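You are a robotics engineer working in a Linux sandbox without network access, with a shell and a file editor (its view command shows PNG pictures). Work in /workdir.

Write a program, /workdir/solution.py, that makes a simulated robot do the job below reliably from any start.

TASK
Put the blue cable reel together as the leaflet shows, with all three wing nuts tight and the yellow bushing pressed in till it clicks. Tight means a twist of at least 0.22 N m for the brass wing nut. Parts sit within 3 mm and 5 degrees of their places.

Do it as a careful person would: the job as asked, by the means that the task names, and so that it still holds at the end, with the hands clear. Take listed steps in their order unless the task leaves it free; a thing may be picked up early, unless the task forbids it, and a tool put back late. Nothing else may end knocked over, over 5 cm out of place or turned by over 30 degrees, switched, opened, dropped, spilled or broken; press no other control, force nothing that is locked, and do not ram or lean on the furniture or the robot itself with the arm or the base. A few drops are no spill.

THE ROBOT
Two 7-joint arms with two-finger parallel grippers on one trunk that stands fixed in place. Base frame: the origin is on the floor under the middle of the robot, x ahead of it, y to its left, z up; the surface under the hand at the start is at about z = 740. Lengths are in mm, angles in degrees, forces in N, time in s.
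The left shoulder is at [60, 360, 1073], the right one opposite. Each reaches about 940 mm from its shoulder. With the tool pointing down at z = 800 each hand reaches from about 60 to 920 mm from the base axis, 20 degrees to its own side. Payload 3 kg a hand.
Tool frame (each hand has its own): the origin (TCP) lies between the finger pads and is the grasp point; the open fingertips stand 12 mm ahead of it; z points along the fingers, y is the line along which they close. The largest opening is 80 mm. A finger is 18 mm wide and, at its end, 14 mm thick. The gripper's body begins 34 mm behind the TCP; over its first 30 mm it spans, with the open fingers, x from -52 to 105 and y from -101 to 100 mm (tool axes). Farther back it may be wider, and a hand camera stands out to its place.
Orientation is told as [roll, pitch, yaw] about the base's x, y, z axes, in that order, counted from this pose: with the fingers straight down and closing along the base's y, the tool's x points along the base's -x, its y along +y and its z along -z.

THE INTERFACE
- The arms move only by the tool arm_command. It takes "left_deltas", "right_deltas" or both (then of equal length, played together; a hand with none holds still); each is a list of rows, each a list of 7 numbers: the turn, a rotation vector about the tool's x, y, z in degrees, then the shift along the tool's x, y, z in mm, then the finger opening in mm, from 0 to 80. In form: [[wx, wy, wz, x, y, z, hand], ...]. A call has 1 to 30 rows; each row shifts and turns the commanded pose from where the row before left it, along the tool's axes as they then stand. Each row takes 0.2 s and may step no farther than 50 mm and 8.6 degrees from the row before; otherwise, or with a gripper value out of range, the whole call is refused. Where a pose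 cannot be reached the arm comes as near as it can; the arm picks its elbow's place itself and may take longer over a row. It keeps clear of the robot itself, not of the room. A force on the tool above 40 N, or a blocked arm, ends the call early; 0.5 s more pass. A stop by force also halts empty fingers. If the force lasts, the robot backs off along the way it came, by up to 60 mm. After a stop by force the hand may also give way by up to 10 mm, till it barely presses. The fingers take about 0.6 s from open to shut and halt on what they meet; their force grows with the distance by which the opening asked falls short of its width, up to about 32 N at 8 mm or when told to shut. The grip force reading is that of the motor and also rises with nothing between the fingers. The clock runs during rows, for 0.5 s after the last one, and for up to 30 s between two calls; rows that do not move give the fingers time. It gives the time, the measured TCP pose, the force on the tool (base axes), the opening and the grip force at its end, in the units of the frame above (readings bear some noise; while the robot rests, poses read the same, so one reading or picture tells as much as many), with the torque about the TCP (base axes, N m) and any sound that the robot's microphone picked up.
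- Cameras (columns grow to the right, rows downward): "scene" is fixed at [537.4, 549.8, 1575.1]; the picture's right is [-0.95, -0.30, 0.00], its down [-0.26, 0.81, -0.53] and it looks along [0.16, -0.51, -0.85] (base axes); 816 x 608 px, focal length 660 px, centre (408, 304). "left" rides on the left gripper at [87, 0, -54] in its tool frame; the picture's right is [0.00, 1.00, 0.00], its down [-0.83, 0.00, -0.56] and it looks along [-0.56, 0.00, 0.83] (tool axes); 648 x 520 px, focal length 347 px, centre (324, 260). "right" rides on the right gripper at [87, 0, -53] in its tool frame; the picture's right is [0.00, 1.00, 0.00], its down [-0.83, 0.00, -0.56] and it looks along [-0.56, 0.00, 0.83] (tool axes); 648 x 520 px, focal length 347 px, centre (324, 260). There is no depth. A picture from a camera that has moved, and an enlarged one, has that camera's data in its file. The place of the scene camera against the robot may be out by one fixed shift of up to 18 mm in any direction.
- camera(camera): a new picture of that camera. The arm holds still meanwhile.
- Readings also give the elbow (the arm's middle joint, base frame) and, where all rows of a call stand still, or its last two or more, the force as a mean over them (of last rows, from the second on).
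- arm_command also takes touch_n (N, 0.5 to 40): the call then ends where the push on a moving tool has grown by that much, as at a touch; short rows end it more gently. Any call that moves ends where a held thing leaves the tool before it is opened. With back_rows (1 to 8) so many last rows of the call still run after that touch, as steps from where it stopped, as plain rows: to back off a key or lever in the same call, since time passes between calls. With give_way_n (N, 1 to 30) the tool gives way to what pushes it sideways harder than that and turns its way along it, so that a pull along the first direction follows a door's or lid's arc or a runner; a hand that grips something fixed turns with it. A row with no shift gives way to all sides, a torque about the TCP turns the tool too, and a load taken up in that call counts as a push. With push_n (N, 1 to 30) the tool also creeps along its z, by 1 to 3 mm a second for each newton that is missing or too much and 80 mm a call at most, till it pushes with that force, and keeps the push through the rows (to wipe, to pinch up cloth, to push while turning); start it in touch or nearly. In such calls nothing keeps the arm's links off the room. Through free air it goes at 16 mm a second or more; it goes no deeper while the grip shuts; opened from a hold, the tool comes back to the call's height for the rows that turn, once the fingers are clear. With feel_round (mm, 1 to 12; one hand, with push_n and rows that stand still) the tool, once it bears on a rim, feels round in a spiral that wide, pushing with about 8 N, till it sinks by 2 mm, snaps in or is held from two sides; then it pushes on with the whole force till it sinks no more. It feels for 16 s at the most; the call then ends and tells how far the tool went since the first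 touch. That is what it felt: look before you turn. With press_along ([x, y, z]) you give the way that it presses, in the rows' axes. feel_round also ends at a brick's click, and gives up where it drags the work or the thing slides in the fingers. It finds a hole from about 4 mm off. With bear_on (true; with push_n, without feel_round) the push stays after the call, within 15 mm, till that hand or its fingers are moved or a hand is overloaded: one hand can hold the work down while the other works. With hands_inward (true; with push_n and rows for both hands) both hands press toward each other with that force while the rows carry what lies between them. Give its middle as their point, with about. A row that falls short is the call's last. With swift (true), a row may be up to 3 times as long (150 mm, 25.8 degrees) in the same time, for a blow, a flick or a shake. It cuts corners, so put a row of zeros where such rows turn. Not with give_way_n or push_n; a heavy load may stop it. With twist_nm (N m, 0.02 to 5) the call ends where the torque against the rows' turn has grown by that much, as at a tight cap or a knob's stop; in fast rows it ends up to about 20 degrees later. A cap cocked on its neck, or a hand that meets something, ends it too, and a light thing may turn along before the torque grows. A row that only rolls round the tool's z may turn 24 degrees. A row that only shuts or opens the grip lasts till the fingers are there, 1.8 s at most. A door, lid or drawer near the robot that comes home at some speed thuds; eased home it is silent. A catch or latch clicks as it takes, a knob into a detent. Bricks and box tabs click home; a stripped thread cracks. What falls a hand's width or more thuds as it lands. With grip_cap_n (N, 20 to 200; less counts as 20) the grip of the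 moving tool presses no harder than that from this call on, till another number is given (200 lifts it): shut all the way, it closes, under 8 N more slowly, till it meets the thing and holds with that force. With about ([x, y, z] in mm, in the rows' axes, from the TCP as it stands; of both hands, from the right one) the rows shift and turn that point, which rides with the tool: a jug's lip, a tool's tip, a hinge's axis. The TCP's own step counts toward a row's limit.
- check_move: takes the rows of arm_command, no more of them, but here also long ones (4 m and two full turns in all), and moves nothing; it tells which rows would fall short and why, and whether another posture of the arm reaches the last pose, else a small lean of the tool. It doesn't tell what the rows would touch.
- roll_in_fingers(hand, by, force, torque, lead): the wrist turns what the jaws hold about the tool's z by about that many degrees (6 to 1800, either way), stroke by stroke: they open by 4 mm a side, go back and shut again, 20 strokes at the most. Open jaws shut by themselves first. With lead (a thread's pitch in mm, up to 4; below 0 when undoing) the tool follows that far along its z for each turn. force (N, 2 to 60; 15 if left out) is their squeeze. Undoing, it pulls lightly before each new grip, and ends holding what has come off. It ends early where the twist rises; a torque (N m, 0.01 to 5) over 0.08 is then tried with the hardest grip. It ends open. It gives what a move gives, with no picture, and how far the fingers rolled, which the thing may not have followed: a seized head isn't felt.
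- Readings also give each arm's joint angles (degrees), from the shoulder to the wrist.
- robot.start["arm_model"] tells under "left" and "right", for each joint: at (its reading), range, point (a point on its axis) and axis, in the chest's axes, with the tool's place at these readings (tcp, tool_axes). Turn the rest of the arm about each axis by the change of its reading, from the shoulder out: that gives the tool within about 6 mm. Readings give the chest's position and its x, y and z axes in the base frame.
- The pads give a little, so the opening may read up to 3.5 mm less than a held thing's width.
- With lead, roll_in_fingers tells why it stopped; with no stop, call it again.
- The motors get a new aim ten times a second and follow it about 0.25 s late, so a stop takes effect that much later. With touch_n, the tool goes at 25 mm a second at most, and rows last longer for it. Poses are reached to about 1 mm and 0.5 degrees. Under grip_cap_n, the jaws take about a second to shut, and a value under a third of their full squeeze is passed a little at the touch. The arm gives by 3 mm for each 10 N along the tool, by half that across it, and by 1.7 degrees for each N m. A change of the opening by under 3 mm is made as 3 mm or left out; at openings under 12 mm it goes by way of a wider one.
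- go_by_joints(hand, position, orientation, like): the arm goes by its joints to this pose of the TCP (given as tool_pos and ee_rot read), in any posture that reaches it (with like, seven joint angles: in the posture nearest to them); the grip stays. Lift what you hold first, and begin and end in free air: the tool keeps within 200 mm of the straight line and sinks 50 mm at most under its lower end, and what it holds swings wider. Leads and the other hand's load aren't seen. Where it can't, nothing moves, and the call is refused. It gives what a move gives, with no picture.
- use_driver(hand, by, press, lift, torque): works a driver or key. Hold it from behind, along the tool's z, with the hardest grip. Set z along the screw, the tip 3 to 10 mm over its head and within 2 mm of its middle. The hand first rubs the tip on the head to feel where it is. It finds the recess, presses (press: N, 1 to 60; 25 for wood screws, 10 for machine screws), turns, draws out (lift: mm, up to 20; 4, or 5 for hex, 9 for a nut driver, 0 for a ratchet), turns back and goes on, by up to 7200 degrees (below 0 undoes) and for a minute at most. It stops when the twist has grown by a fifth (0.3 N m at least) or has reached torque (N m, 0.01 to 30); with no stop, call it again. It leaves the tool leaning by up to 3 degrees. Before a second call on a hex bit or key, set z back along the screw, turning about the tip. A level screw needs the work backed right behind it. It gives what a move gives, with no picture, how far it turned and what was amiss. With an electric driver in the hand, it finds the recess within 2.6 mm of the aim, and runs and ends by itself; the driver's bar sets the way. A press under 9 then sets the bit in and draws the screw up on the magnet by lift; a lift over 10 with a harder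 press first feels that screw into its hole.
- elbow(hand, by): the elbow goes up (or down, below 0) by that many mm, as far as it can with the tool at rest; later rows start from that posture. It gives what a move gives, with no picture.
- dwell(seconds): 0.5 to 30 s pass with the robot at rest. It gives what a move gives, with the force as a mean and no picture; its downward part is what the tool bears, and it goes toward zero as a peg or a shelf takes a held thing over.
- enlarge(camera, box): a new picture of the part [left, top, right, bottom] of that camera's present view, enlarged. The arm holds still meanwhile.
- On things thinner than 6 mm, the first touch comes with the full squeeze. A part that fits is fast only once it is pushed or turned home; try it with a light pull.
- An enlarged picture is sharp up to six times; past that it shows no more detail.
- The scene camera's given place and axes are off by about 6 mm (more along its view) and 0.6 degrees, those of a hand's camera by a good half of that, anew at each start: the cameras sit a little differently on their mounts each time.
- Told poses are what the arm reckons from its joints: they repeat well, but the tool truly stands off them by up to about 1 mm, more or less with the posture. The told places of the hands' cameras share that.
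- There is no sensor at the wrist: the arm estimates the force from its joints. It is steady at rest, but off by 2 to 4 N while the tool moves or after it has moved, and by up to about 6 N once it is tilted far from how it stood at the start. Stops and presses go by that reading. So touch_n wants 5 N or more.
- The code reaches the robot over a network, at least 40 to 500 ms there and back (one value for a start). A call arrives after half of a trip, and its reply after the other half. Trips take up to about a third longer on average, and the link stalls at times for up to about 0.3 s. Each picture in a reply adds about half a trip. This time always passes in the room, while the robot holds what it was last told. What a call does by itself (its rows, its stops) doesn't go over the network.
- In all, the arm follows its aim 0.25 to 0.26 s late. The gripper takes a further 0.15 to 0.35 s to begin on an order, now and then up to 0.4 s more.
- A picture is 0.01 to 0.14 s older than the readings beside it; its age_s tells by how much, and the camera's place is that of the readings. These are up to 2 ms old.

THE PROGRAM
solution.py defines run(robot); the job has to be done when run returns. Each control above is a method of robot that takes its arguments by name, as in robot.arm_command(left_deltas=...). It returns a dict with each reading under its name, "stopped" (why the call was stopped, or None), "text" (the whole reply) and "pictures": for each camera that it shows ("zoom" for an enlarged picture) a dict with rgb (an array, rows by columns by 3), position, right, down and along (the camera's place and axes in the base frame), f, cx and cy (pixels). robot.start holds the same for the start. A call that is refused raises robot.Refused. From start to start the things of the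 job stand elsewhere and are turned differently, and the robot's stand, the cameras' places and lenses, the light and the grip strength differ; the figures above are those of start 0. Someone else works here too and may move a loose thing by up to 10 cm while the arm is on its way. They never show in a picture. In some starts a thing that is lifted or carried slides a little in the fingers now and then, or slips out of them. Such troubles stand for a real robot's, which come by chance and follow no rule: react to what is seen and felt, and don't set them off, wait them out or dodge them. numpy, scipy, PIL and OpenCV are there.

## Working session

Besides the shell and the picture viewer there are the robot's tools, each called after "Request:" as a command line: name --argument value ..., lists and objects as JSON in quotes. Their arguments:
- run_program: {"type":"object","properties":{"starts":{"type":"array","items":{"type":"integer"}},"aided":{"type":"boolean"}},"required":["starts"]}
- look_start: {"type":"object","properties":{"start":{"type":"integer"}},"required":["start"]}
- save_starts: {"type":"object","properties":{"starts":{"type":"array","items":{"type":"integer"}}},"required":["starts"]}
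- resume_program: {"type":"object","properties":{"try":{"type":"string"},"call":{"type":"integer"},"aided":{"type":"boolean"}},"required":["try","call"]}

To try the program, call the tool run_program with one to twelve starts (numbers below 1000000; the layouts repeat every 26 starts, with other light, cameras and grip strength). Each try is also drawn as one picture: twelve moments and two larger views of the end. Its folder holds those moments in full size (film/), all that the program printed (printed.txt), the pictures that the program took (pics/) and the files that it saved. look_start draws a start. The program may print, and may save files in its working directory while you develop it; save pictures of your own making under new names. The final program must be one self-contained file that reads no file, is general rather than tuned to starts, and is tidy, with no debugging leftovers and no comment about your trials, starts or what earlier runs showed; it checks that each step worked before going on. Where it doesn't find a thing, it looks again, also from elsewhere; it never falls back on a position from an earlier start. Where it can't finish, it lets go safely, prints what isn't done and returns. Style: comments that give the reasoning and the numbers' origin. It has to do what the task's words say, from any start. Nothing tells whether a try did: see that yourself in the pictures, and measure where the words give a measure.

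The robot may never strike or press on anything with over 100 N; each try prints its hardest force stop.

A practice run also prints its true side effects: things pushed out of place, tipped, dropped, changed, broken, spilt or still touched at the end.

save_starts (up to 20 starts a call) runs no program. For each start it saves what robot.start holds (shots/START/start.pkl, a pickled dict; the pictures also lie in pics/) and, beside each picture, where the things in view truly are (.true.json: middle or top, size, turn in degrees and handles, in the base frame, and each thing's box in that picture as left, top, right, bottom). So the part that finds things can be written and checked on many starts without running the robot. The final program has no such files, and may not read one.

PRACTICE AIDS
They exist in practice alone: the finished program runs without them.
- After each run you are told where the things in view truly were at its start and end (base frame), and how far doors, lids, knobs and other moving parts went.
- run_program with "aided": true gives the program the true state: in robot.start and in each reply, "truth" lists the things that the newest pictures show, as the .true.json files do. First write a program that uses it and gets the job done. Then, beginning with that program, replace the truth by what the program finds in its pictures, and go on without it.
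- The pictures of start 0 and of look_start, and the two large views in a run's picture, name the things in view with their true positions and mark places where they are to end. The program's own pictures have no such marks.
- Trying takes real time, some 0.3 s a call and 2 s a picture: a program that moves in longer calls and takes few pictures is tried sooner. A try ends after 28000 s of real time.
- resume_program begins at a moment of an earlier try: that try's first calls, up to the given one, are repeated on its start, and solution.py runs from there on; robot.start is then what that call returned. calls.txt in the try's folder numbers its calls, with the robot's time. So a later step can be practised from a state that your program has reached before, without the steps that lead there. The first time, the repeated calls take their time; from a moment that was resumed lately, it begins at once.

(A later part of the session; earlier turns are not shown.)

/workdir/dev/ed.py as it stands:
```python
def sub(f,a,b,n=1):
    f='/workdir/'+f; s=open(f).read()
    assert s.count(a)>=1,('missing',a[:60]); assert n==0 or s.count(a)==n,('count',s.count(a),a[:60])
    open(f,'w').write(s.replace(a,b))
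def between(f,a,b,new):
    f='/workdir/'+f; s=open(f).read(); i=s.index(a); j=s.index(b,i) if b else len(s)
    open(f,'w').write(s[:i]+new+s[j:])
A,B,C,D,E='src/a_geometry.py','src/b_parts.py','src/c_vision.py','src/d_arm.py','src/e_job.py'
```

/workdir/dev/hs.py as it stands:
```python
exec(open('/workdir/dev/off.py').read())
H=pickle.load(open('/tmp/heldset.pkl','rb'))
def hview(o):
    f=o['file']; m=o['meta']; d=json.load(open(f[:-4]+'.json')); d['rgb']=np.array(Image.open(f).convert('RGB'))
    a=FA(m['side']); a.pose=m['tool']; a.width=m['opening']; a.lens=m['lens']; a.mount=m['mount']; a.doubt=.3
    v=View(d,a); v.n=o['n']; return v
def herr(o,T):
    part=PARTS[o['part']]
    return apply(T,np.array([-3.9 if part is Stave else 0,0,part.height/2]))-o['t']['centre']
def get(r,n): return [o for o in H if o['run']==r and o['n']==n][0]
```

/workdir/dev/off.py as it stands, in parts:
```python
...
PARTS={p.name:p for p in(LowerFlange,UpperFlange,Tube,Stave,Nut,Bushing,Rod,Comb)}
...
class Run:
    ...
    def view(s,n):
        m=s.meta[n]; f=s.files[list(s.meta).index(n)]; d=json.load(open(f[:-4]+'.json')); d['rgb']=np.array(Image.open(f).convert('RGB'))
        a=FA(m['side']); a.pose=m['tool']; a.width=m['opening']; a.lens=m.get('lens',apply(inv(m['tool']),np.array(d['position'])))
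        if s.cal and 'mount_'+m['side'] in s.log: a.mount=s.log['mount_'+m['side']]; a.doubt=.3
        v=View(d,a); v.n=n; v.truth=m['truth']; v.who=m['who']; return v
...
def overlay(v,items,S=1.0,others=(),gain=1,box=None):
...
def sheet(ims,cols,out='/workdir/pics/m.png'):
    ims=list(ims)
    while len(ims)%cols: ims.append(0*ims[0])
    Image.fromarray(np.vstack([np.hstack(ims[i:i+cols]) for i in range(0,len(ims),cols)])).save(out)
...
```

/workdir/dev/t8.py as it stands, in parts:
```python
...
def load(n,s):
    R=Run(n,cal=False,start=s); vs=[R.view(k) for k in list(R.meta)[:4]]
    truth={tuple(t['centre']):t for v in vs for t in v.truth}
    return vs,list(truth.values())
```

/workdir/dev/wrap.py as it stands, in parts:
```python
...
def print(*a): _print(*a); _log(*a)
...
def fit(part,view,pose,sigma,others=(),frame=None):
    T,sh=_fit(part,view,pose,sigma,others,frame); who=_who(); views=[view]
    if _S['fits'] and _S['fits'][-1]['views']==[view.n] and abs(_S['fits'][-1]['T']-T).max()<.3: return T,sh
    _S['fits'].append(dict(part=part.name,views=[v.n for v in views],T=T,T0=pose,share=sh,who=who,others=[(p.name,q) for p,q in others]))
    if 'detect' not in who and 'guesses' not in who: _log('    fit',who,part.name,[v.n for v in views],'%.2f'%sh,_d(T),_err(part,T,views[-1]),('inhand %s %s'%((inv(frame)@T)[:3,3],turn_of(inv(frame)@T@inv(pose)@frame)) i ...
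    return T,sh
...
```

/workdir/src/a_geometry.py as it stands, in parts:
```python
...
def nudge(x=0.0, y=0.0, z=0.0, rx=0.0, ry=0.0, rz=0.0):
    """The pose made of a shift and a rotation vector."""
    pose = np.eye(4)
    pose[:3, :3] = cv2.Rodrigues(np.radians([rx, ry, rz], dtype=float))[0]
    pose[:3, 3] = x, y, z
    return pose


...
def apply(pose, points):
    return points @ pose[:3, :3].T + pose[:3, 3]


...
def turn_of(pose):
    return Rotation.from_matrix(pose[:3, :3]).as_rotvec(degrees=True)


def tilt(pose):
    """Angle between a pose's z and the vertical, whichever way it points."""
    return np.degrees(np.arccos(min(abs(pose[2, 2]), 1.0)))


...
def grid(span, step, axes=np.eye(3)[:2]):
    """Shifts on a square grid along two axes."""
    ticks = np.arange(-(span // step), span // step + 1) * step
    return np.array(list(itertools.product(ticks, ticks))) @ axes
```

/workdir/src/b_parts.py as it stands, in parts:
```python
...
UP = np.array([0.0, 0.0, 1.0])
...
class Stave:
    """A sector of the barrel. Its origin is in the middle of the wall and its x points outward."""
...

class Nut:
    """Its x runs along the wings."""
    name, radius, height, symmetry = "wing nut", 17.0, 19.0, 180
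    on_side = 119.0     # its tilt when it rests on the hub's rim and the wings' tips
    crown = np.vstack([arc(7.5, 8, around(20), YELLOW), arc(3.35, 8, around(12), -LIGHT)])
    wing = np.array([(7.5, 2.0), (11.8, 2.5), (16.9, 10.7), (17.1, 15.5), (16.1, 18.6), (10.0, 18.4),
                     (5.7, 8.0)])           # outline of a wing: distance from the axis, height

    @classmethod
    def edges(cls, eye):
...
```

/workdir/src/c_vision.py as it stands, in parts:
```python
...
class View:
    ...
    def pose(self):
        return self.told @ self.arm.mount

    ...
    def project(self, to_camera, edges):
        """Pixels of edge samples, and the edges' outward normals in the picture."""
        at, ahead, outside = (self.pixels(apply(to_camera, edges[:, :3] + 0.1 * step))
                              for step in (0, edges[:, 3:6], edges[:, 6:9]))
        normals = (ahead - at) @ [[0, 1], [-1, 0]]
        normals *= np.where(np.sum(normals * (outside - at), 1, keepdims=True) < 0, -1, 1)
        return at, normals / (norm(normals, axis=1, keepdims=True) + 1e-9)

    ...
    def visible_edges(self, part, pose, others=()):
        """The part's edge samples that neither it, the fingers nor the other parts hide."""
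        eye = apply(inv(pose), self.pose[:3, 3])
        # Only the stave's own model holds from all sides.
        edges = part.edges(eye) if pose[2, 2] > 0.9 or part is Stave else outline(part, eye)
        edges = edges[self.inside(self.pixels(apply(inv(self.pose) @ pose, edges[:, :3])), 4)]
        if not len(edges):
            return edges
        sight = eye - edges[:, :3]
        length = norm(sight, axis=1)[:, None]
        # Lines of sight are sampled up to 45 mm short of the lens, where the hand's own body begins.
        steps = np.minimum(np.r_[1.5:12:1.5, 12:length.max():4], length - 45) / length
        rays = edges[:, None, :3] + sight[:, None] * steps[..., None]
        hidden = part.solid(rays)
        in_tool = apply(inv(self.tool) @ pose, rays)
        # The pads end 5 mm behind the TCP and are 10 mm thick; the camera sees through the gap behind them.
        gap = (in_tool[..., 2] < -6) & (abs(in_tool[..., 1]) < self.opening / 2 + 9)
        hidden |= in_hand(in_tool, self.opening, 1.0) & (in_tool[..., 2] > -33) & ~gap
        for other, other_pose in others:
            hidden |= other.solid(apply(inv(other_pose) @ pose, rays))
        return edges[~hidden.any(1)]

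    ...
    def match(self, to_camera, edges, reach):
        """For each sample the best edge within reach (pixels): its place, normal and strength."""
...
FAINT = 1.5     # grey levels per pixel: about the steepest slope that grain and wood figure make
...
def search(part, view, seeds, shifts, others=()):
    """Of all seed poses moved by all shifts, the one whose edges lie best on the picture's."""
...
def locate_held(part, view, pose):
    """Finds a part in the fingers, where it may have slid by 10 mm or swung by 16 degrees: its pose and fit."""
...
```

View /workdir/pics/m.png

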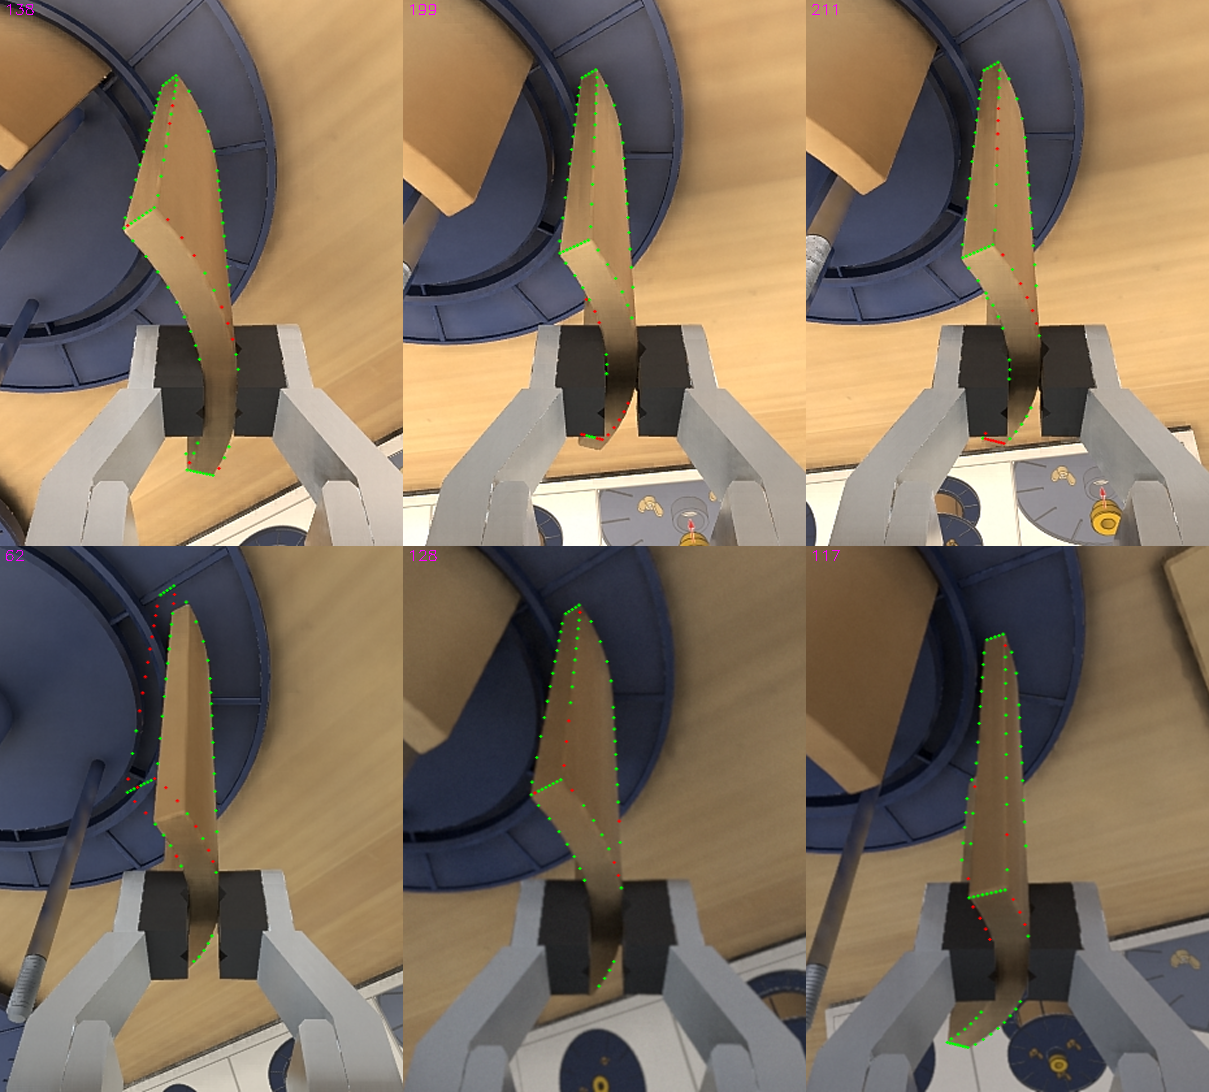

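```bash
cd /workdir; cat > /tmp/b.py <<'P'
exec(open('/workdir/dev/hs.py').read())
def new(part, view, pose):
    tool, spin = view.tool, 2 if part.symmetry else 0
    kept = fit(part, view, pose, (0.5, 0.3, 0.5, 0.3, 0.7, spin), frame=tool)
    sight = (tool - view.pose)[:3, 3] / norm((tool - view.pose)[:3, 3])
    starts=[kept[0]]
    for twist in (0,-3,3,-7,7):
        seeds = [tool @ nudge(ry=swing,rz=twist) @ inv(tool) @ pose for swing in range(-16, 17, 2)]
        rough = search(part, view, seeds, grid(10, 1, tool[:3, [0, 2]].T))
        starts+=[nudge(*depth * sight) @ rough for depth in (0, -3, 3, -6, 6)]
    fits=[fit(part, view, start, (3, 0.7, 3, 0.7, 3, spin), frame=tool) for start in starts]
    return kept,fits
res=[]
for i,o in enumerate(H):
    if o['part']!='stave': continue
    odd=norm(o['e0'])>2.5 or (o['t'].get('tilt') or 0)%180>0 
    if not odd and i%5: continue
    v=hview(o); t=time.time(); T,sh=locate_held(Stave,v,o['T0']); t1=time.time()-t
    kept,fits=new(Stave,v,o['T0']); T2,s2=max(fits,key=lambda r:r[1]); t2=time.time()-t-t1
    res.append((o,kept,fits))
    print(o['run'],o['start'],o['n'],'tt',o['t'].get('tilt'),'kept %.2f'%kept[1],herr(o,kept[0]).round(1),'| old %.2f'%sh,herr(o,T).round(1),'| new %.2f'%s2,herr(o,T2).round(1),'t%.1f'%tilt(T2),turn_of(inv(v.tool)@T2@inv(o['T0'])@v.tool).round(0),'%.1f %.1f'%(t1,t2),flush=True)
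pickle.dump(res,open('/tmp/heldres.pkl','wb'))
P
python3 /tmp/b.py
```

```text
37 1 149 tt 0 kept 0.80 [ 0.   0.3 -0. ] | old 0.80 [ 0.   0.3 -0. ] | new 0.83 [ 0.1  0.2 -0.1] t0.2 [-0.  0.  0.] 0.3 1.1
38 2 134 tt 1 kept 0.83 [ 0.  -0.2 -0.1] | old 0.83 [ 0.  -0.2 -0.1] | new 0.87 [ 6.5 -2.3 -7.9] t5.2 [-0.  5. -4.] 0.2 1.7
40 5 73 tt 0 kept 0.87 [ 0.2 -0.  -0.6] | old 0.87 [ 0.2 -0.  -0.6] | new 0.90 [ 0.4 -0.3 -0.7] t0.4 [0. 1. 0.] 0.5 1.6
40 5 95 tt 1 kept 0.89 [-0.6 -0.   0.4] | old 0.89 [-0.6 -0.   0.4] | new 0.89 [-0.6  0.   0.5] t0.4 [ 0. -0.  1.] 0.2 1.6
40 5 139 tt 1 kept 0.72 [ 0.2  0.8 -0.4] | old 0.86 [ 0.3  0.6 -0.5] | new 0.86 [ 0.3  0.6 -0.5] t0.8 [1. 0. 1.] 0.3 1.3
40 5 145 tt 1 kept 0.82 [ 0.8 -1.3 -4.2] | old 0.82 [ 0.8 -1.3 -4.2] | new 0.87 [ 1.  -1.5 -5.2] t0.0 [-0. -0. -0.] 0.2 1.2
40 5 151 tt 0 kept 0.82 [ 0.6 -1.3 -4.3] | old 0.82 [ 0.6 -1.3 -4.3] | new 0.84 [ 0.8 -1.5 -5.3] t0.6 [-0.  0. -0.] 0.2 1.1
40 5 157 tt 1 kept 0.80 [ 0.5 -1.2 -3.5] | old 0.80 [ 0.5 -1.2 -3.5] | new 0.86 [-0.4 -0.2  0.3] t0.8 [ 0. -1.  1.] 0.3 1.1
40 5 190 tt 1 kept 0.80 [ 0.5 -0.4 -0.9] | old 0.80 [ 0.5 -0.4 -0.9] | new 0.86 [ 0.3 -0.4 -0.9] t0.8 [-0. -0. -0.] 0.2 1.1
40 5 250 tt 1 kept 0.76 [-0.4  0.7 -0.2] | old 0.84 [-0.2  0.5 -0.2] | new 0.84 [-0.2  0.5 -0.2] t1.0 [ 1. -0.  1.] 0.2 1.1
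40 7 72 tt 0 kept 0.92 [-0.3  1.2 -0.5] | old 0.92 [-0.3  1.2 -0.5] | new 0.92 [-0.3  1.2 -0.5] t0.6 [ 0. -0. -0.] 0.2 1.1
40 7 144 tt 1 kept 0.69 [ 0.1  1.  -0.5] | old 0.95 [ 0.9  0.6 -0.9] | new 0.95 [ 0.9  0.6 -0.9] t1.1 [ 1. -0. -1.] 0.2 1.2
40 7 166 tt 0 kept 0.83 [ 0.4  0.1 -0.3] | old 0.83 [ 0.4  0.1 -0.3] | new 0.86 [ 0.5  0.  -0.4] t0.7 [ 0. -0.  0.] 0.3 1.0
41 0 73 tt 1 kept 0.81 [-0.3  0.5  0.1] | old 0.81 [-0.3  0.5  0.1] | new 0.83 [0.1 0.2 0. ] t0.6 [0. 1. 0.] 0.2 1.2
41 0 95 tt 0 kept 0.67 [-0.6  0.6 -0.7] | old 0.79 [ 0.3  0.3 -2.1] | new 0.79 [ 0.3  0.3 -2.1] t0.6 [-0.  0. -0.] 0.2 1.2
41 0 117 tt 1 kept 0.72 [-0.8  0.7 -0.1] | old 0.72 [-0.8  0.7 -0.1] | new 0.76 [-0.2  0.6 -0.2] t0.9 [ 0.  1. -0.] 0.2 1.6
41 3 62 tt 7 kept 0.41 [ 1.7 -0.7  9.5] | old 0.80 [ 2.1 -1.  -0.8] | new 0.91 [ 1.3 -0.4 -2.4] t7.6 [1. 8. 2.] 0.2 1.2
41 3 68 tt 3 kept 0.57 [ 1.3 -2.3 -0.7] | old 0.79 [ 4.  -5.5 -3.5] | new 0.81 [ 0.6 -0.8 -2. ] t2.7 [-1.  2.  1.] 0.2 0.9
41 3 74 tt 2 kept 0.73 [ 4.2 -4.4 -3. ] | old 0.82 [ 1.9 -0.7 -1.9] | new 0.82 [ 1.9 -0.7 -1.9] t2.4 [-1.  2. -0.] 0.2 0.9
41 3 96 tt 1 kept 0.81 [ 0.2 -0.2  0.2] | old 0.81 [ 0.2 -0.2  0.2] | new 0.87 [ 0.4 -0.4  0.2] t0.6 [ 0.  0. -0.] 0.2 1.0
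41 3 118 tt 0 kept 0.86 [ 0.6 -0.4 -0.2] | old 0.86 [ 0.6 -0.4 -0.2] | new 0.87 [ 1.  -0.7 -0.3] t0.5 [ 0.  1. -0.] 0.2 1.0
41 3 184 tt 2 kept 0.41 [1.3 0.3 0.2] | old 0.72 [-0.6  1.5  0.4] | new 0.89 [ 0.7  0.6 -0.5] t1.6 [ 0. -2. -3.] 0.2 1.1
42 4 115 tt 0 kept 0.76 [-0.3 -1.1 -0.3] | old 0.76 [-0.3 -1.1 -0.3] | new 0.78 [-0.3 -1.2 -0.4] t0.2 [-0.  0.  0.] 0.4 1.1
42 4 137 tt 1 kept 0.78 [-0.8 -0.5 -0.6] | old 0.78 [-0.8 -0.5 -0.6] | new 0.78 [-0.9 -0.4 -0.6] t0.8 [ 0.  0. -0.] 0.2 1.1
42 5 139 tt 1 kept 0.81 [-0.1 -0.4  0.3] | old 0.81 [-0.1 -0.4  0.3] | new 0.85 [ 0.2 -0.7  0.1] t0.8 [1. 0. 1.] 0.2 1.0
42 5 161 tt 0 kept 0.81 [-0.1 -0.3  0.4] | old 0.81 [-0.1 -0.3  0.4] | new 0.83 [ 0.  -0.4  0.3] t0.1 [ 0. -0.  1.] 0.2 1.2
43 10 106 tt 1 kept 0.84 [-0.3  0.4 -0.6] | old 0.84 [-0.3  0.4 -0.6] | new 0.83 [-0.3  0.4 -0.5] t0.5 [ 0. -0.  1.] 0.3 1.1
43 10 128 tt 1 kept 0.22 [ 2.7 -1.8  8.1] | old 0.83 [-0.  -0.4 -0.3] | new 0.89 [ 0.9 -0.6 -2. ] t1.2 [ 0.  1. -4.] 0.3 1.1
43 6 95 tt 1 kept 0.78 [ 0.9 -0.7 -0.2] | old 0.78 [ 0.9 -0.7 -0.2] | new 0.79 [ 0.8 -0.7 -0.2] t0.5 [0. 0. 0.] 0.2 1.0
43 6 117 tt 2 kept 0.80 [ 0.8 -0.9 -0.3] | old 0.92 [ 0.5 -0.7 -0.5] | new 0.94 [ 0.3 -0.6 -0.5] t2.6 [ 0. -3. -2.] 0.2 1.0
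43 6 145 tt 0 kept 0.88 [ 0.3  0.  -0.3] | old 0.88 [ 0.3  0.  -0.3] | new 0.85 [ 0.5 -0.  -0.4] t0.1 [ 0. -0.  0.] 0.2 1.1
43 6 189 tt 1 kept 0.84 [ 0.4 -0.7 -0.3] | old 0.84 [ 0.4 -0.7 -0.3] | new 0.85 [ 0.4 -0.7 -0.3] t0.5 [0. 0. 0.] 0.2 1.4
44 11 95 tt 0 kept 0.76 [ 0.3 -0.2 -0.5] | old 0.76 [ 0.3 -0.2 -0.5] | new 0.78 [ 0.4 -0.2 -0.4] t0.3 [ 0. -0.  0.] 0.2 1.1
44 11 117 tt 1 kept 0.83 [ 0.2 -0.6  0.3] | old 0.83 [ 0.2 -0.6  0.3] | new 0.81 [ 0.4 -0.8  0.1] t1.0 [ 1.  0. -1.] 0.2 0.9
44 12 138 tt 0 kept 0.87 [ 0.3  0.5 -0.5] | old 0.87 [ 0.3  0.5 -0.5] | new 0.87 [ 0.4  0.5 -0.5] t0.3 [-0. -0.  0.] 0.2 1.0
44 8 95 tt 0 kept 0.87 [-0.  -0.2  0.1] | old 0.87 [-0.  -0.2  0.1] | new 0.87 [-0.  -0.2  0.1] t0.1 [-0.  0.  0.] 0.2 1.0
44 8 183 tt 1 kept 0.53 [-1.4  0.8  1.6] | old 0.91 [ 0.1 -0.1 -0.6] | new 0.91 [ 0.1 -0.1 -0.6] t1.1 [0. 1. 2.] 0.2 0.9
44 9 95 tt 1 kept 0.79 [ 0.1 -0.2 -0.1] | old 0.79 [ 0.1 -0.2 -0.1] | new 0.83 [ 0.6 -0.2 -0. ] t1.0 [ 1.  0. -0.] 0.3 1.7
44 9 161 tt 1 kept 0.89 [-0.3  0.3 -0.5] | old 0.89 [-0.3  0.3 -0.5] | new 0.90 [-0.3  0.4 -0.5] t0.6 [0. 0. 1.] 0.4 1.7
45 29 90 tt 1 kept 0.83 [-1.2  0.1  0.3] | old 0.83 [-1.2  0.1  0.3] | new 0.91 [-1.   0.2  0.3] t1.1 [-0.  1. -0.] 0.3 1.2
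45 29 96 tt 1 kept 0.83 [-0.5  0.2 -0.7] | old 0.83 [-0.5  0.2 -0.7] | new 0.85 [ 0.7 -0.4 -1.4] t0.6 [-0.  1. -1.] 0.3 1.0
45 29 124 tt 1 kept 0.79 [-0.8 -0.1  0.2] | old 0.79 [-0.8 -0.1  0.2] | new 0.82 [ 0.4 -0.6 -0.4] t0.5 [-0.  1. -1.] 0.2 1.0
45 29 130 tt 1 kept 0.78 [-0.7 -0.2 -0.1] | old 0.78 [-0.7 -0.2 -0.1] | new 0.83 [-0.6 -0.1 -0.1] t1.5 [-0.  1. -0.] 0.2 1.0
45 29 136 tt 1 kept 0.81 [-0.1  0.3  0.2] | old 0.81 [-0.1  0.3  0.2] | new 0.82 [-0.1  0.3  0.3] t1.1 [ 0.  1. -0.] 0.2 1.1
45 29 142 tt 0 kept 0.82 [-0.6  0.2 -0.2] | old 0.82 [-0.6  0.2 -0.2] | new 0.83 [-0.5  0.1 -0.2] t0.7 [-0.  1.  0.] 0.2 0.9
45 29 148 tt 1 kept 0.87 [-0.7  0.3  0.1] | old 0.87 [-0.7  0.3  0.1] | new 0.93 [-0.6  0.2  0. ] t1.0 [-0.  1. -0.] 0.2 0.9
45 29 176 tt 1 kept 0.82 [-0.2 -0.2  0.1] | old 0.82 [-0.2 -0.2  0.1] | new 0.86 [-0.1 -0.3  0. ] t0.7 [ 0.  0. -0.] 0.2 0.9
45 29 220 tt 0 kept 0.80 [-0.5 -0.  -0.7] | old 0.80 [-0.5 -0.  -0.7] | new 0.80 [-0.5 -0.1 -0.7] t0.2 [-0.  0.  0.] 0.2 1.0
45 31 138 tt 2 kept 0.49 [ 0.5 -0.2  0.4] | old 0.76 [  3.7  -3.3 -11.6] | new 0.89 [ 1.  -0.4  0.3] t2.6 [0. 2. 2.] 0.2 0.9
45 31 199 tt 0 kept 0.47 [ 1.  -0.3  8.6] | old 0.83 [ 1.  -0.   0.5] | new 0.83 [ 1.  -0.   0.5] t0.0 [ 0.  0. -1.] 0.2 0.9
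45 31 205 tt 1 kept 0.80 [ 1.7 -0.1  0.6] | old 0.93 [ 2.8  0.  -1.4] | new 0.93 [ 2.8  0.  -1.4] t2.1 [ 0.  2. -1.] 0.2 0.9
45 31 211 tt 0 kept 0.84 [ 2.2 -0.4 -2.1] | old 0.84 [ 2.2 -0.4 -2.1] | new 0.87 [ 4.2 -0.7 -3.7] t0.1 [-0. -0. -0.] 0.3 0.9
45 31 317 tt 1 kept 0.65 [ 0.3 -0.4  0.2] | old 0.83 [ 0.6 -0.6  0.2] | new 0.83 [ 0.6 -0.6  0.2] t1.0 [1. 0. 1.] 0.2 1.0
45 31 645 tt 180 kept 0.64 [ 0.9 -1.   0.8] | old 0.79 [ 1.2 -0.9  0.8] | new 0.79 [ 1.2 -0.9  0.8] t0.7 [ 0.  0. -1.] 0.3 0.9
45 32 139 tt 0 kept 0.85 [-0.1 -0.5 -0. ] | old 0.85 [-0.1 -0.5 -0. ] | new 0.86 [ 0.2 -0.6 -0.5] t0.4 [ 0.  0. -1.] 0.2 1.0
45 34 72 tt 0 kept 0.56 [ 2.5 -1.  -0. ] | old 0.87 [ 1.  -0.4  0.4] | new 0.87 [ 1.  -0.4  0.4] t0.4 [ 0.  0. -2.] 0.2 0.9
45 34 78 tt 1 kept 0.83 [ 0.6  0.1 -0.2] | old 0.83 [ 0.6  0.1 -0.2] | new 0.84 [ 0.6  0.1 -0.1] t0.3 [-0. -0.  0.] 0.2 1.5
45 34 84 tt 1 kept 0.77 [ 0.3 -0.1  0.5] | old 0.77 [ 0.3 -0.1  0.5] | new 0.78 [ 0.2 -0.1  0.5] t0.5 [-0.  0.  0.] 0.2 1.0
45 34 134 tt 1 kept 0.48 [ 0.5 -0.   0.4] | old 0.85 [0.7 0.4 0.6] | new 0.85 [0.7 0.4 0.6] t0.9 [ 1.  0. -0.] 0.2 1.0
45 34 140 tt 0 kept 0.82 [ 0.4 -0.3  0.3] | old 0.82 [ 0.4 -0.3  0.3] | new 0.84 [ 0.4 -0.3  0.3] t0.1 [-0. -0. -0.] 0.2 1.3
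45 34 146 tt 1 kept 0.74 [ 0.5  0.3 -0. ] | old 0.74 [ 0.5  0.3 -0. ] | new 0.76 [0.5 0.3 0. ] t0.5 [-0. -0.  0.] 0.2 1.3
45 34 218 tt 0 kept 0.49 [ 0.6 -0.5  0.4] | old 0.79 [ 0.9 -0.2  0.5] | new 0.79 [ 0.9 -0.2  0.5] t0.6 [ 1.  0. -0.] 0.3 0.9
45 36 62 tt 1 kept 0.81 [0.2 0.7 0. ] | old 0.81 [0.2 0.7 0. ] | new 0.81 [ 0.4  0.6 -0.1] t0.2 [ 0. -0.  0.] 0.2 1.0
45 36 128 tt 0 kept 0.81 [1.  0.2 0.2] | old 0.81 [1.  0.2 0.2] | new 0.84 [1.2 0.2 0.1] t0.5 [-0. -0. -0.] 0.4 1.9
45 38 113 tt 0 kept 0.76 [ 0.2 -0.2  0.2] | old 0.76 [ 0.2 -0.2  0.2] | new 0.81 [ 0.3 -0.2  0.2] t0.2 [ 0.  0. -0.] 0.3 1.0
45 38 157 tt 1 kept 0.84 [-0.2 -0.9 -0.2] | old 0.84 [-0.2 -0.9 -0.2] | new 0.85 [-0.2 -0.9 -0.2] t0.6 [0. 0. 1.] 0.2 0.9
```

```bash
cd /workdir; cat > /tmp/c.py <<'P'
exec(open('/workdir/dev/hs.py').read())
res=pickle.load(open('/tmp/heldres.pkl','rb'))
def met(v,T):
    E=v.visible_edges(Stave,T); C=inv(v.pose)@T; at=v.project(C,E)[0]; m,n,s=v.match(C,E,2); ok=(norm(m-at,axis=1)<1.2)&(s>2*FAINT)
    return ok.sum(),len(E)
out=[]
for o,kept,fits in res:
    v=hview(o); allf=[kept]+fits
    cnt=np.array([met(v,T) for T,_ in allf]); err=np.array([norm(herr(o,T)) for T,_ in allf]); sh=np.array([s for _,s in allf])
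    out.append((o['run'],o['n'],cnt,err,sh))
pickle.dump(out,open('/tmp/heldcnt.pkl','wb'))
def ev(name,score,margin):
    E=[]
    for r,n,cnt,err,sh in out:
        s=score(cnt[:,0],cnt[:,1],sh); k=1+np.argmax(s[1:]); k=k if s[k]>s[0]+margin else 0; E.append(err[k])
    E=np.array(E); print(name,margin,'mean %.2f'%E.mean(),[(out[i][0],out[i][1],round(E[i],1)) for i in np.where(E>2)[0]])
for m in (0,.03,.06): ev('share',lambda a,b,s:s,m)
for m in (0,3,6,10): ev('a-miss',lambda a,b,s:2*a-b,m)
for m in (0,3,6,10): ev('a-.5miss',lambda a,b,s:a-.5*(b-a),m)
for m in (0,3,6,10): ev('sh*b',lambda a,b,s:(2*s-1)*b,m)
for m in (0,2,4): ev('a',lambda a,b,s:a,m)
for r,n,cnt,err,sh in out:
    if (r,n) in((38,134),(45,138),(45,199),(43,128)): print(r,n,sorted({(round(e),int(a),int(b)) for e,(a,b) in zip(err,cnt)}))
P
python3 /tmp/c.py | sed 's/np.float64//g'
```

```text
share 0 mean 1.33 [(38, 134, (10.5)), (40, 145, (5.5)), (40, 151, (5.6)), (41, 95, (2.2)), (41, 62, (2.8)), (41, 68, (2.2)), (41, 74, (2.7)), (43, 128, (2.3)), (45, 205, (3.1)), (45, 211, (5.6))]
share 0.03 mean 1.30 [(38, 134, (10.5)), (40, 145, (5.5)), (40, 151, (4.5)), (41, 95, (2.2)), (41, 62, (2.8)), (41, 68, (2.2)), (41, 74, (2.7)), (43, 128, (2.3)), (45, 205, (3.1)), (45, 211, (5.6))]
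share 0.06 mean 1.07 [(40, 145, (4.4)), (40, 151, (4.5)), (41, 95, (2.2)), (41, 62, (2.8)), (41, 68, (2.2)), (41, 74, (2.7)), (43, 128, (2.3)), (45, 205, (3.1)), (45, 211, (3.0))]
a-miss 0 mean 1.14 [(40, 145, (5.5)), (40, 151, (5.6)), (41, 95, (2.2)), (41, 62, (2.3)), (41, 68, (2.2)), (41, 74, (2.7)), (43, 128, (2.7)), (45, 205, (3.1)), (45, 211, (3.0))]
a-miss 3 mean 1.12 [(40, 145, (5.5)), (40, 151, (5.6)), (41, 95, (2.2)), (41, 62, (2.3)), (41, 68, (2.2)), (41, 74, (2.7)), (43, 128, (2.7)), (45, 205, (3.1)), (45, 211, (3.0))]
a-miss 6 mean 1.09 [(40, 145, (4.4)), (40, 151, (5.6)), (41, 95, (2.2)), (41, 62, (2.3)), (41, 68, (2.2)), (41, 74, (2.7)), (43, 128, (2.7)), (45, 205, (3.1)), (45, 211, (3.0))]
a-miss 10 mean 1.06 [(40, 145, (4.4)), (40, 151, (4.5)), (41, 95, (2.2)), (41, 62, (2.3)), (41, 68, (2.2)), (41, 74, (2.7)), (43, 128, (2.7)), (45, 205, (3.1)), (45, 211, (3.0))]
a-.5miss 0 mean 1.11 [(40, 145, (5.5)), (40, 151, (5.6)), (41, 95, (2.2)), (41, 62, (2.3)), (41, 68, (2.2)), (41, 74, (2.7)), (45, 205, (3.1)), (45, 211, (3.0))]
a-.5miss 3 mean 1.06 [(40, 145, (4.4)), (40, 151, (5.6)), (41, 95, (2.2)), (41, 62, (2.3)), (41, 68, (2.2)), (41, 74, (2.7)), (45, 205, (3.1)), (45, 211, (3.0))]
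a-.5miss 6 mean 1.03 [(40, 145, (4.4)), (40, 151, (4.5)), (41, 95, (2.2)), (41, 62, (2.3)), (41, 68, (2.2)), (41, 74, (2.7)), (45, 205, (3.1)), (45, 211, (3.0))]
a-.5miss 10 mean 1.04 [(40, 145, (4.4)), (40, 151, (4.5)), (41, 95, (2.2)), (41, 62, (2.3)), (41, 68, (2.2)), (41, 74, (2.7)), (45, 205, (3.1)), (45, 211, (3.0))]
sh*b 0 mean 1.16 [(40, 145, (5.5)), (40, 151, (5.6)), (41, 95, (2.2)), (41, 62, (2.8)), (41, 68, (2.2)), (41, 74, (2.7)), (43, 128, (2.3)), (45, 205, (3.1)), (45, 211, (5.6))]
sh*b 3 mean 1.15 [(40, 145, (5.5)), (40, 151, (5.6)), (41, 95, (2.2)), (41, 62, (2.8)), (41, 68, (2.2)), (41, 74, (2.7)), (43, 128, (2.3)), (45, 205, (3.1)), (45, 211, (5.6))]
sh*b 6 mean 1.10 [(40, 145, (5.5)), (40, 151, (4.5)), (41, 95, (2.2)), (41, 62, (2.8)), (41, 68, (2.2)), (41, 74, (2.7)), (43, 128, (2.3)), (45, 205, (3.1)), (45, 211, (3.0))]
sh*b 10 mean 1.13 [(40, 145, (4.4)), (40, 151, (4.5)), (41, 95, (2.2)), (41, 62, (2.8)), (41, 68, (2.2)), (41, 74, (6.8)), (43, 128, (2.3)), (45, 205, (3.1)), (45, 211, (3.0))]
a 0 mean 1.10 [(40, 145, (5.5)), (40, 151, (5.6)), (41, 95, (2.2)), (41, 62, (2.3)), (41, 68, (2.2)), (41, 74, (2.7)), (45, 205, (3.1)), (45, 211, (3.0))]
a 2 mean 1.06 [(40, 145, (4.4)), (40, 151, (5.6)), (41, 95, (2.2)), (41, 62, (2.3)), (41, 68, (2.2)), (41, 74, (2.7)), (45, 205, (3.1)), (45, 211, (3.0))]
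a 4 mean 1.03 [(40, 145, (4.4)), (40, 151, (4.5)), (41, 95, (2.2)), (41, 62, (2.3)), (41, 68, (2.2)), (41, 74, (2.7)), (45, 205, (3.1)), (45, 211, (3.0))]
38 134 [(0, 71, 88), (0, 72, 88), (0, 73, 88), (0, 73, 89), (0, 74, 89), (1, 69, 88), (1, 70, 88), (4, 61, 91), (7, 39, 65), (10, 55, 69), (10, 60, 70), (11, 54, 66), (16, 32, 73), (16, 35, 56), (18, 36, 73), (19, 30, 75), (19, 34, 72), (20, 32, 66), (21, 23, 68), (22, 26, 66), (24, 30, 64), (25, 19, 64), (27, 25, 60)]
43 128 [(0, 52, 74), (0, 64, 76), (0, 64, 77), (1, 46, 80), (1, 48, 74), (2, 61, 71), (3, 18, 73), (3, 62, 71), (4, 26, 69), (6, 24, 71), (8, 30, 84), (9, 20, 85), (9, 28, 67), (9, 33, 87), (9, 36, 82), (9, 36, 83), (10, 30, 86), (10, 34, 86), (11, 23, 64), (12, 34, 88), (13, 29, 82), (14, 31, 85), (16, 34, 82), (17, 33, 81), (18, 30, 92)]
45 138 [(1, 47, 90), (1, 60, 89), (1, 62, 93), (1, 71, 86), (1, 76, 87), (1, 77, 87), (2, 28, 81), (2, 40, 87), (3, 31, 79), (3, 42, 96), (4, 30, 82), (5, 31, 75), (5, 43, 84), (6, 38, 83), (7, 37, 78), (8, 29, 71), (8, 43, 83), (9, 33, 82), (10, 47, 84), (11, 33, 78), (11, 35, 80), (11, 60, 80), (12, 56, 74), (13, 59, 79)]
45 199 [(1, 70, 85), (1, 71, 85), (2, 45, 85), (2, 67, 83), (3, 41, 77), (4, 37, 76), (4, 39, 73), (4, 56, 86), (5, 44, 90), (6, 36, 78), (7, 37, 76), (7, 43, 89), (7, 47, 86), (7, 49, 90), (8, 37, 91), (8, 38, 92), (8, 42, 83), (8, 42, 87), (9, 40, 85), (9, 61, 91), (10, 44, 88), (10, 54, 92), (11, 34, 77), (11, 46, 98), (12, 50, 87), (13, 41, 102)]
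```

```bash
cd /workdir; python3 - <<'P'
exec(open('dev/ed.py').read())
between(C,"def locate_held(","# ---------------------------------------------------------------- finding a part that has fallen",'''def locate_held(part, view, pose):
    """Finds a part in the fingers, where it may have slid by 10 mm or swung by 16 degrees: its pose and fit."""
    tool, spin = view.tool, 2 if part.symmetry else 0
    kept = fit(part, view, pose, (0.5, 0.3, 0.5, 0.3, 0.7, spin), frame=tool)
    sight = (tool - view.pose)[:3, 3] / norm((tool - view.pose)[:3, 3])
    starts = [kept[0]]
    # A stave that slides along its curve also turns about the fingers.
    for turn in (0, -3, 3, -7, 7) if part is Stave else (0,):
        seeds = [tool @ nudge(ry=swing, rz=turn) @ inv(tool) @ pose for swing in range(-16, 17, 2)]
        rough = search(part, view, seeds, grid(10, 1, tool[:3, [0, 2]].T))
        # A shift along the line of sight shows least, so the fit is started at several depths.
        starts += [nudge(*depth * sight) @ rough for depth in (0, -3, 3, -6, 6)]

    def merit(result):
        """The share of edges met; those that a pose hides behind the pads count as missed."""
        return result[1] * min(len(view.visible_edges(part, result[0])) / max(len(view.visible_edges(part, pose)), 1), 1)

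    slid = max((fit(part, view, start, (3, 0.7, 3, 0.7, 3, spin), frame=tool) for start in starts), key=merit)
    # Of a nut so little shows that only a much better fit counts as a slide.
    return slid if merit(slid) > merit(kept) + (0.25 if part is Nut else 0.06) else kept


''')
P
cat > /tmp/b.py <<'P'
exec(open('/workdir/dev/hs.py').read())
E={}
for i,o in enumerate(H):
    part=PARTS[o['part']]
    odd=norm(o['e0'])>2.5 or (o['t'].get('tilt') or 0)%180>0 
    if part is Stave and not odd and i%3: continue
    v=hview(o); T,sh=locate_held(part,v,o['T0']); e=herr(o,T); E.setdefault(o['part'],[]).append(norm(e))
    if norm(e)>2.2 or sh<.5: print(o['run'],o['start'],o['n'],o['part'],'%.2f'%sh,e.round(1),o['e0'].round(1),flush=True)
print({k:(len(v),round(np.mean(v),2)) for k,v in E.items()})
P
python3 /tmp/b.py
```

```text
Traceback (most recent call last):
  File "/tmp/b.py", line 7, in <module>
    v=hview(o); T,sh=locate_held(part,v,o['T0']); e=herr(o,T); E.setdefault(o['part'],[]).append(norm(e))
  File "<string>", line 5, in hview
KeyError: 'lens'
```

```bash
cd /workdir; sed -i "s/a.lens=m\['lens'\]/a.lens=m.get('lens',apply(inv(m['tool']),np.array(d['position'])))/" dev/hs.py; python3 /tmp/b.py
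```

```text
38 2 317 wing nut 0.21 [ 0.4 -0.3  0.7] [ 0.2 -0.3  0.5]
40 5 145 stave 0.82 [ 0.8 -1.3 -4.2] [ 0.7 -1.1 -4.3]
40 5 151 stave 0.82 [ 0.6 -1.3 -4.3] [ 0.6 -1.5 -4.4]
41 3 68 stave 0.79 [ 4.  -5.5 -3.5] [ 1.  -2.5 -0.7]
41 3 74 stave 0.73 [ 4.2 -4.4 -3. ] [ 4.1 -4.7 -3.1]
41 3 301 wing nut 0.46 [1.1 0.6 0.4] [1.1 0.7 0.4]
41 3 448 bushing 0.78 [-0.6 -1.5  1.6] [-0.6 -1.5  1.6]
42 4 324 wing nut 0.24 [-0.  -0.3  0.9] [-0.1 -0.4  0.7]
43 6 327 wing nut 0.30 [ 1.1 -0.2  0.5] [ 1.2 -0.2  0.7]
44 11 232 wing nut 0.29 [-0.7  0.2 -0.1] [-0.6  0.3  0. ]
44 12 394 wing nut 0.48 [-0.7 -0.3 -0.3] [-0.7 -0.1 -0.3]
45 31 205 stave 0.93 [ 2.8  0.  -1.4] [ 2.9 -0.2  0.5]
45 31 211 stave 0.84 [ 2.2 -0.4 -2.1] [ 2.4 -0.4 -2.1]
45 31 693 wing nut 0.18 [-0.3  0.2  0.6] [-0.3  0.3  0.5]
45 32 117 stave 0.79 [ 2.3 -1.6 -0.8] [-1.  -0.1 -0.3]
45 38 316 wing nut 0.24 [ 0.7 -0.9 -0.3] [ 0.8 -1.1 -0.1]
{'wing nut': (60, np.float64(0.99)), 'axle tube': (20, np.float64(0.84)), 'stave': (81, np.float64(1.15)), 'upper flange': (26, np.float64(0.83)), 'bushing': (32, np.float64(1.26))}
```

```bash
cd /workdir; cat > /tmp/a.py <<'P'
exec(open('/workdir/dev/hs.py').read())
ims=[];ims2=[]
for key in ((41,68),(40,145),(45,117)):
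    o=[o for o in H if (o['run'],o['n'])==key and (key[0]!=45 or o['start']=='32')][0]; v=hview(o); tool=v.tool
    T,sh=locate_held(Stave,v,o['T0'])
    T2=nudge(*-herr(o,T))@T; T2,s2=fit(Stave,v,T2,(.2,.3,.2,1,2,2),frame=nudge(*apply(T2,UP*47)))
    print(key,sh,herr(o,T),s2,herr(o,T2))
    ims.append(overlay(v,[(Stave,T)],2,box=(220,120,420,490)));ims2.append(overlay(v,[(Stave,T2)],2,box=(220,120,420,490)))
sheet([ims[0],ims2[0],ims[1],ims2[1],ims[2],ims2[2]],6)
P
python3 /tmp/a.py
```

```text
(41, 68) 0.7857142857142857 [ 3.97 -5.46 -3.54] 0.5714285714285714 [-0.06 -0.21 -0.02]
(40, 145) 0.8192771084337349 [ 0.83 -1.27 -4.18] 0.7441860465116279 [-0.07 -0.04 -0.14]
(45, 117) 0.788235294117647 [ 2.26 -1.56 -0.82] 0.7816091954022989 [-0.13 -0.32 -0.02]
```

View /workdir/pics/m.png

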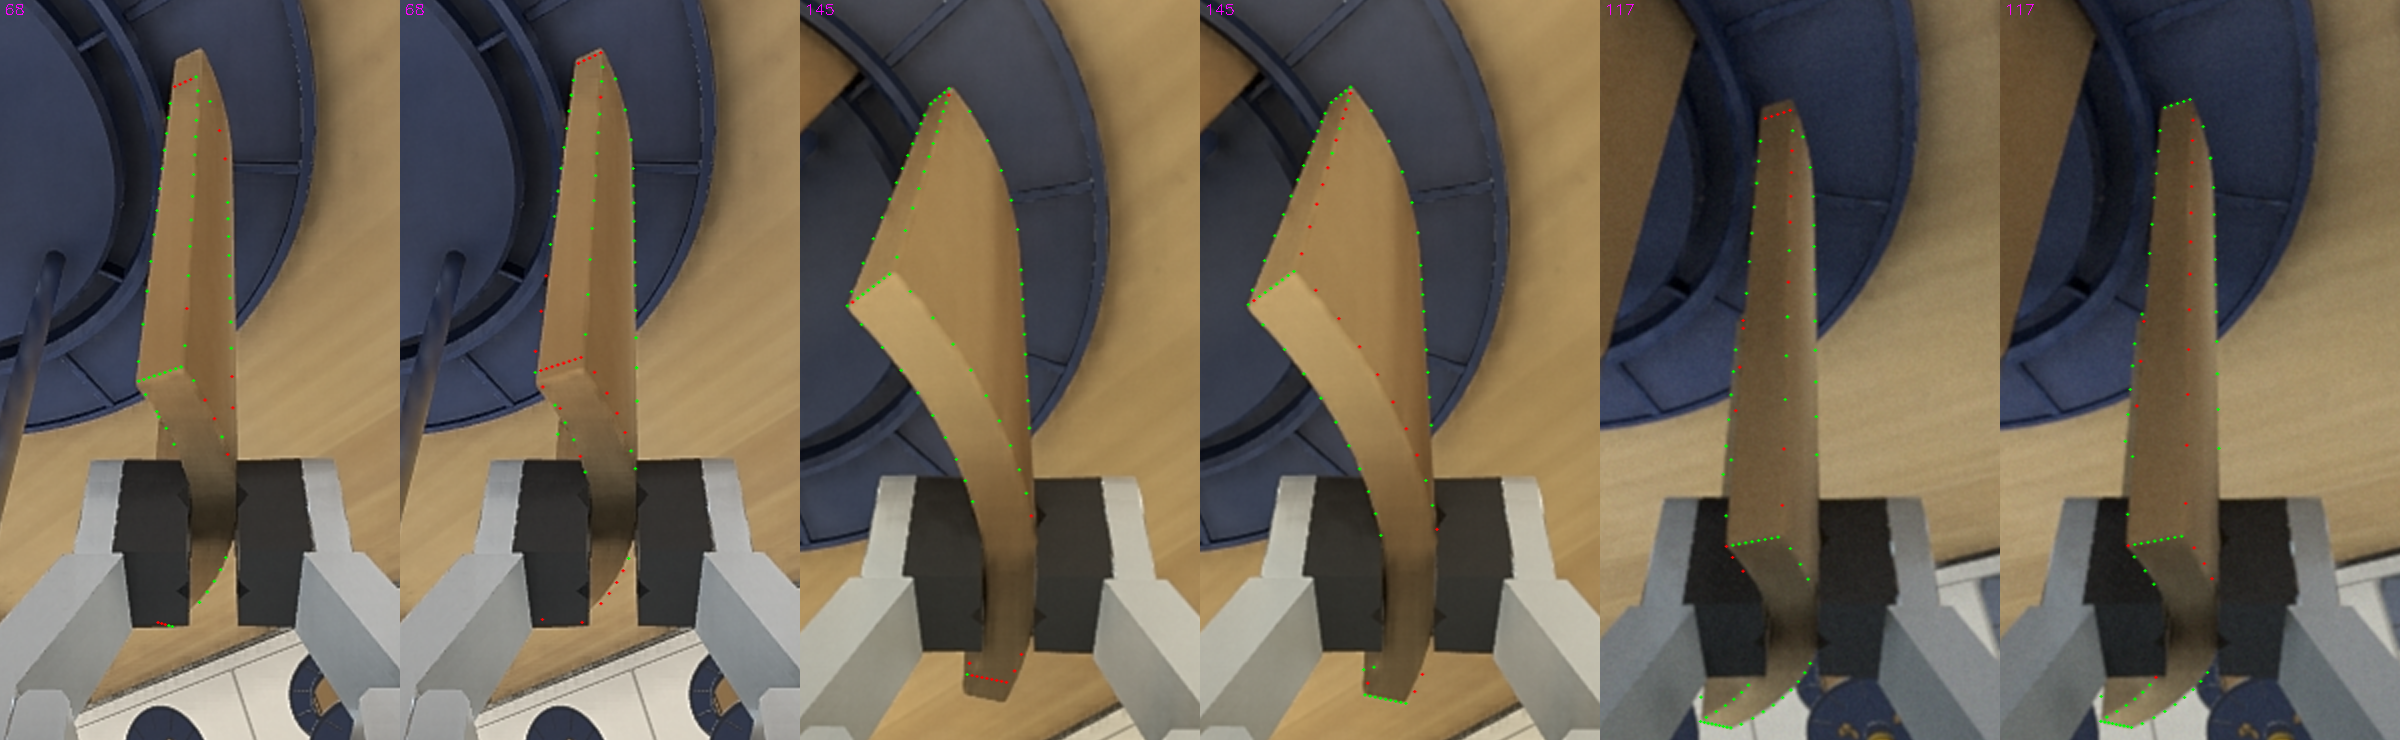

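```bash
cd /workdir; python3 - <<'P'
exec(open('dev/ed.py').read())
sub(B,'''class Nut:
''','''class HeldStave(Stave):
    """In the fingers, only a stave's short end edges tell how far it has slid, so they count threefold."""

    @classmethod
    def edges(cls, eye):
        edges = Stave.edges(eye)
        ends = edges[(edges[:, 5] == 0) & (abs(edges[:, 7]) > 0.8)]
        return np.vstack([edges, ends, ends])


class Nut:
''')
sub(C,'''    tool, spin = view.tool, 2 if part.symmetry else 0
    kept =''','''    part, tool, spin = HeldStave if part is Stave else part, view.tool, 2 if part.symmetry else 0
    kept =''')
sub(C,"(0, -3, 3, -7, 7) if part is Stave else","(0, -3, 3, -7, 7) if part is HeldStave else")
sub(C,"if pose[2, 2] > 0.9 or part is Stave else","if pose[2, 2] > 0.9 or issubclass(part, Stave) else")
P
sed -i 's/if part is Stave and not odd and i%3: continue/if part is not Stave: continue/' /tmp/b.py; python3 /tmp/b.py
```

```text
43 10 128 stave 0.72 [ 5.4 -3.1 -0.2] [ 3.1 -2.4  8.2]
45 31 211 stave 0.87 [ 2.1 -0.5 -2.5] [ 2.4 -0.4 -2.1]
{'stave': (147, np.float64(0.83))}
```

```bash
cd /workdir; cat > /tmp/a.py <<'P'
exec(open('/workdir/dev/hs.py').read())
o=get(43,128); v=hview(o); _f=fit
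def fit(*a,**k):
    r=_f(*a,**k); print(herr(o,a[2]).round(0),'->','%.2f'%r[1],len(v.visible_edges(HeldStave,r[0])),herr(o,r[0]).round(1),turn_of(inv(v.tool)@r[0]@inv(o['T0'])@v.tool).round(0)); return r
T,sh=locate_held(Stave,v,o['T0'])
P
python3 /tmp/a.py
```

```text
[ 3. -2.  8.] -> 0.18 131 [ 3.1 -2.   8.2] [-0.  0. -1.]
[ 3. -2.  8.] -> 0.25 129 [ 4.  -2.4  7.1] [-0.  0. -1.]
[-6.  3.  8.] -> 0.45 120 [-5.9  3.1  7.9] [ 1. 13. -0.]
[-8.  5.  9.] -> 0.39 110 [-7.7  4.1  8.5] [ 1. 14. -1.]
[-4.  2.  6.] -> 0.50 117 [-3.4  1.6  6. ] [ 0. 13. -1.]
[-10.   6.  11.] -> 0.42 121 [-10.7   5.7  10.7] [ 1. 14.  0.]
[-2.  1.  4.] -> 0.49 98 [-2.9  1.4  5.8] [ 0. 14. -0.]
[ 5. -4. -0.] -> 0.72 108 [ 5.4 -3.1 -0.2] [ 0. 11. -5.]
[ 3. -3.  2.] -> 0.67 108 [ 5.3 -3.1 -0.2] [ 0. 11. -5.]
[ 7. -5. -2.] -> 0.68 105 [ 5.4 -3.1 -0.3] [ 0. 11. -5.]
[ 1. -1.  3.] -> 0.52 118 [ 0.9 -0.7  2.4] [-0. 11. -4.]
[ 9. -7. -3.] -> 0.48 117 [10.9 -6.2 -4.3] [-0.  9. -6.]
[ 3. -2.  1.] -> 0.40 102 [ 3.4 -2.5  0.3] [ 1. 10.  4.]
[ 1. -1.  3.] -> 0.47 99 [ 3.2 -2.4  0.6] [ 1. 10.  4.]
[ 5. -4. -1.] -> 0.36 103 [ 4.2 -3.   0.6] [ 0. 10.  4.]
[-1.  0.  4.] -> 0.36 108 [-1.6  0.4  3.9] [ 1. 11.  3.]
[ 8. -5. -2.] -> 0.47 100 [ 7.1 -4.5 -1.8] [0. 9. 3.]
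[-5.  2. 10.] -> 0.43 129 [-5.6  2.7 10.8] [-0. 12. -8.]
[-8.  4. 12.] -> 0.42 133 [-7.4  3.9 12.1] [-0. 12. -7.]
[-3.  1.  9.] -> 0.52 127 [-3.3  1.5  9.1] [-0. 11. -7.]
[-10.   5.  13.] -> 0.36 136 [-10.3   5.4  13.8] [-0. 13. -7.]
[-1. -0.  7.] -> 0.56 129 [-3.1  1.4  8.8] [ 0. 11. -8.]
[-4.  3.  8.] -> 0.35 114 [-4.9  2.9  7.5] [ 0. 15.  8.]
[-6.  4.  9.] -> 0.39 111 [-5.1  3.4  7.8] [ 0. 14.  7.]
[-2.  2.  6.] -> 0.30 123 [-2.7  1.9  6.5] [ 0. 14.  7.]
[-9.  6. 11.] -> 0.37 115 [-7.9  5.2  9.5] [ 1. 14.  7.]
[-0.  1.  4.] -> 0.30 108 [-1.3  1.   5.4] [ 0. 14.  7.]
```

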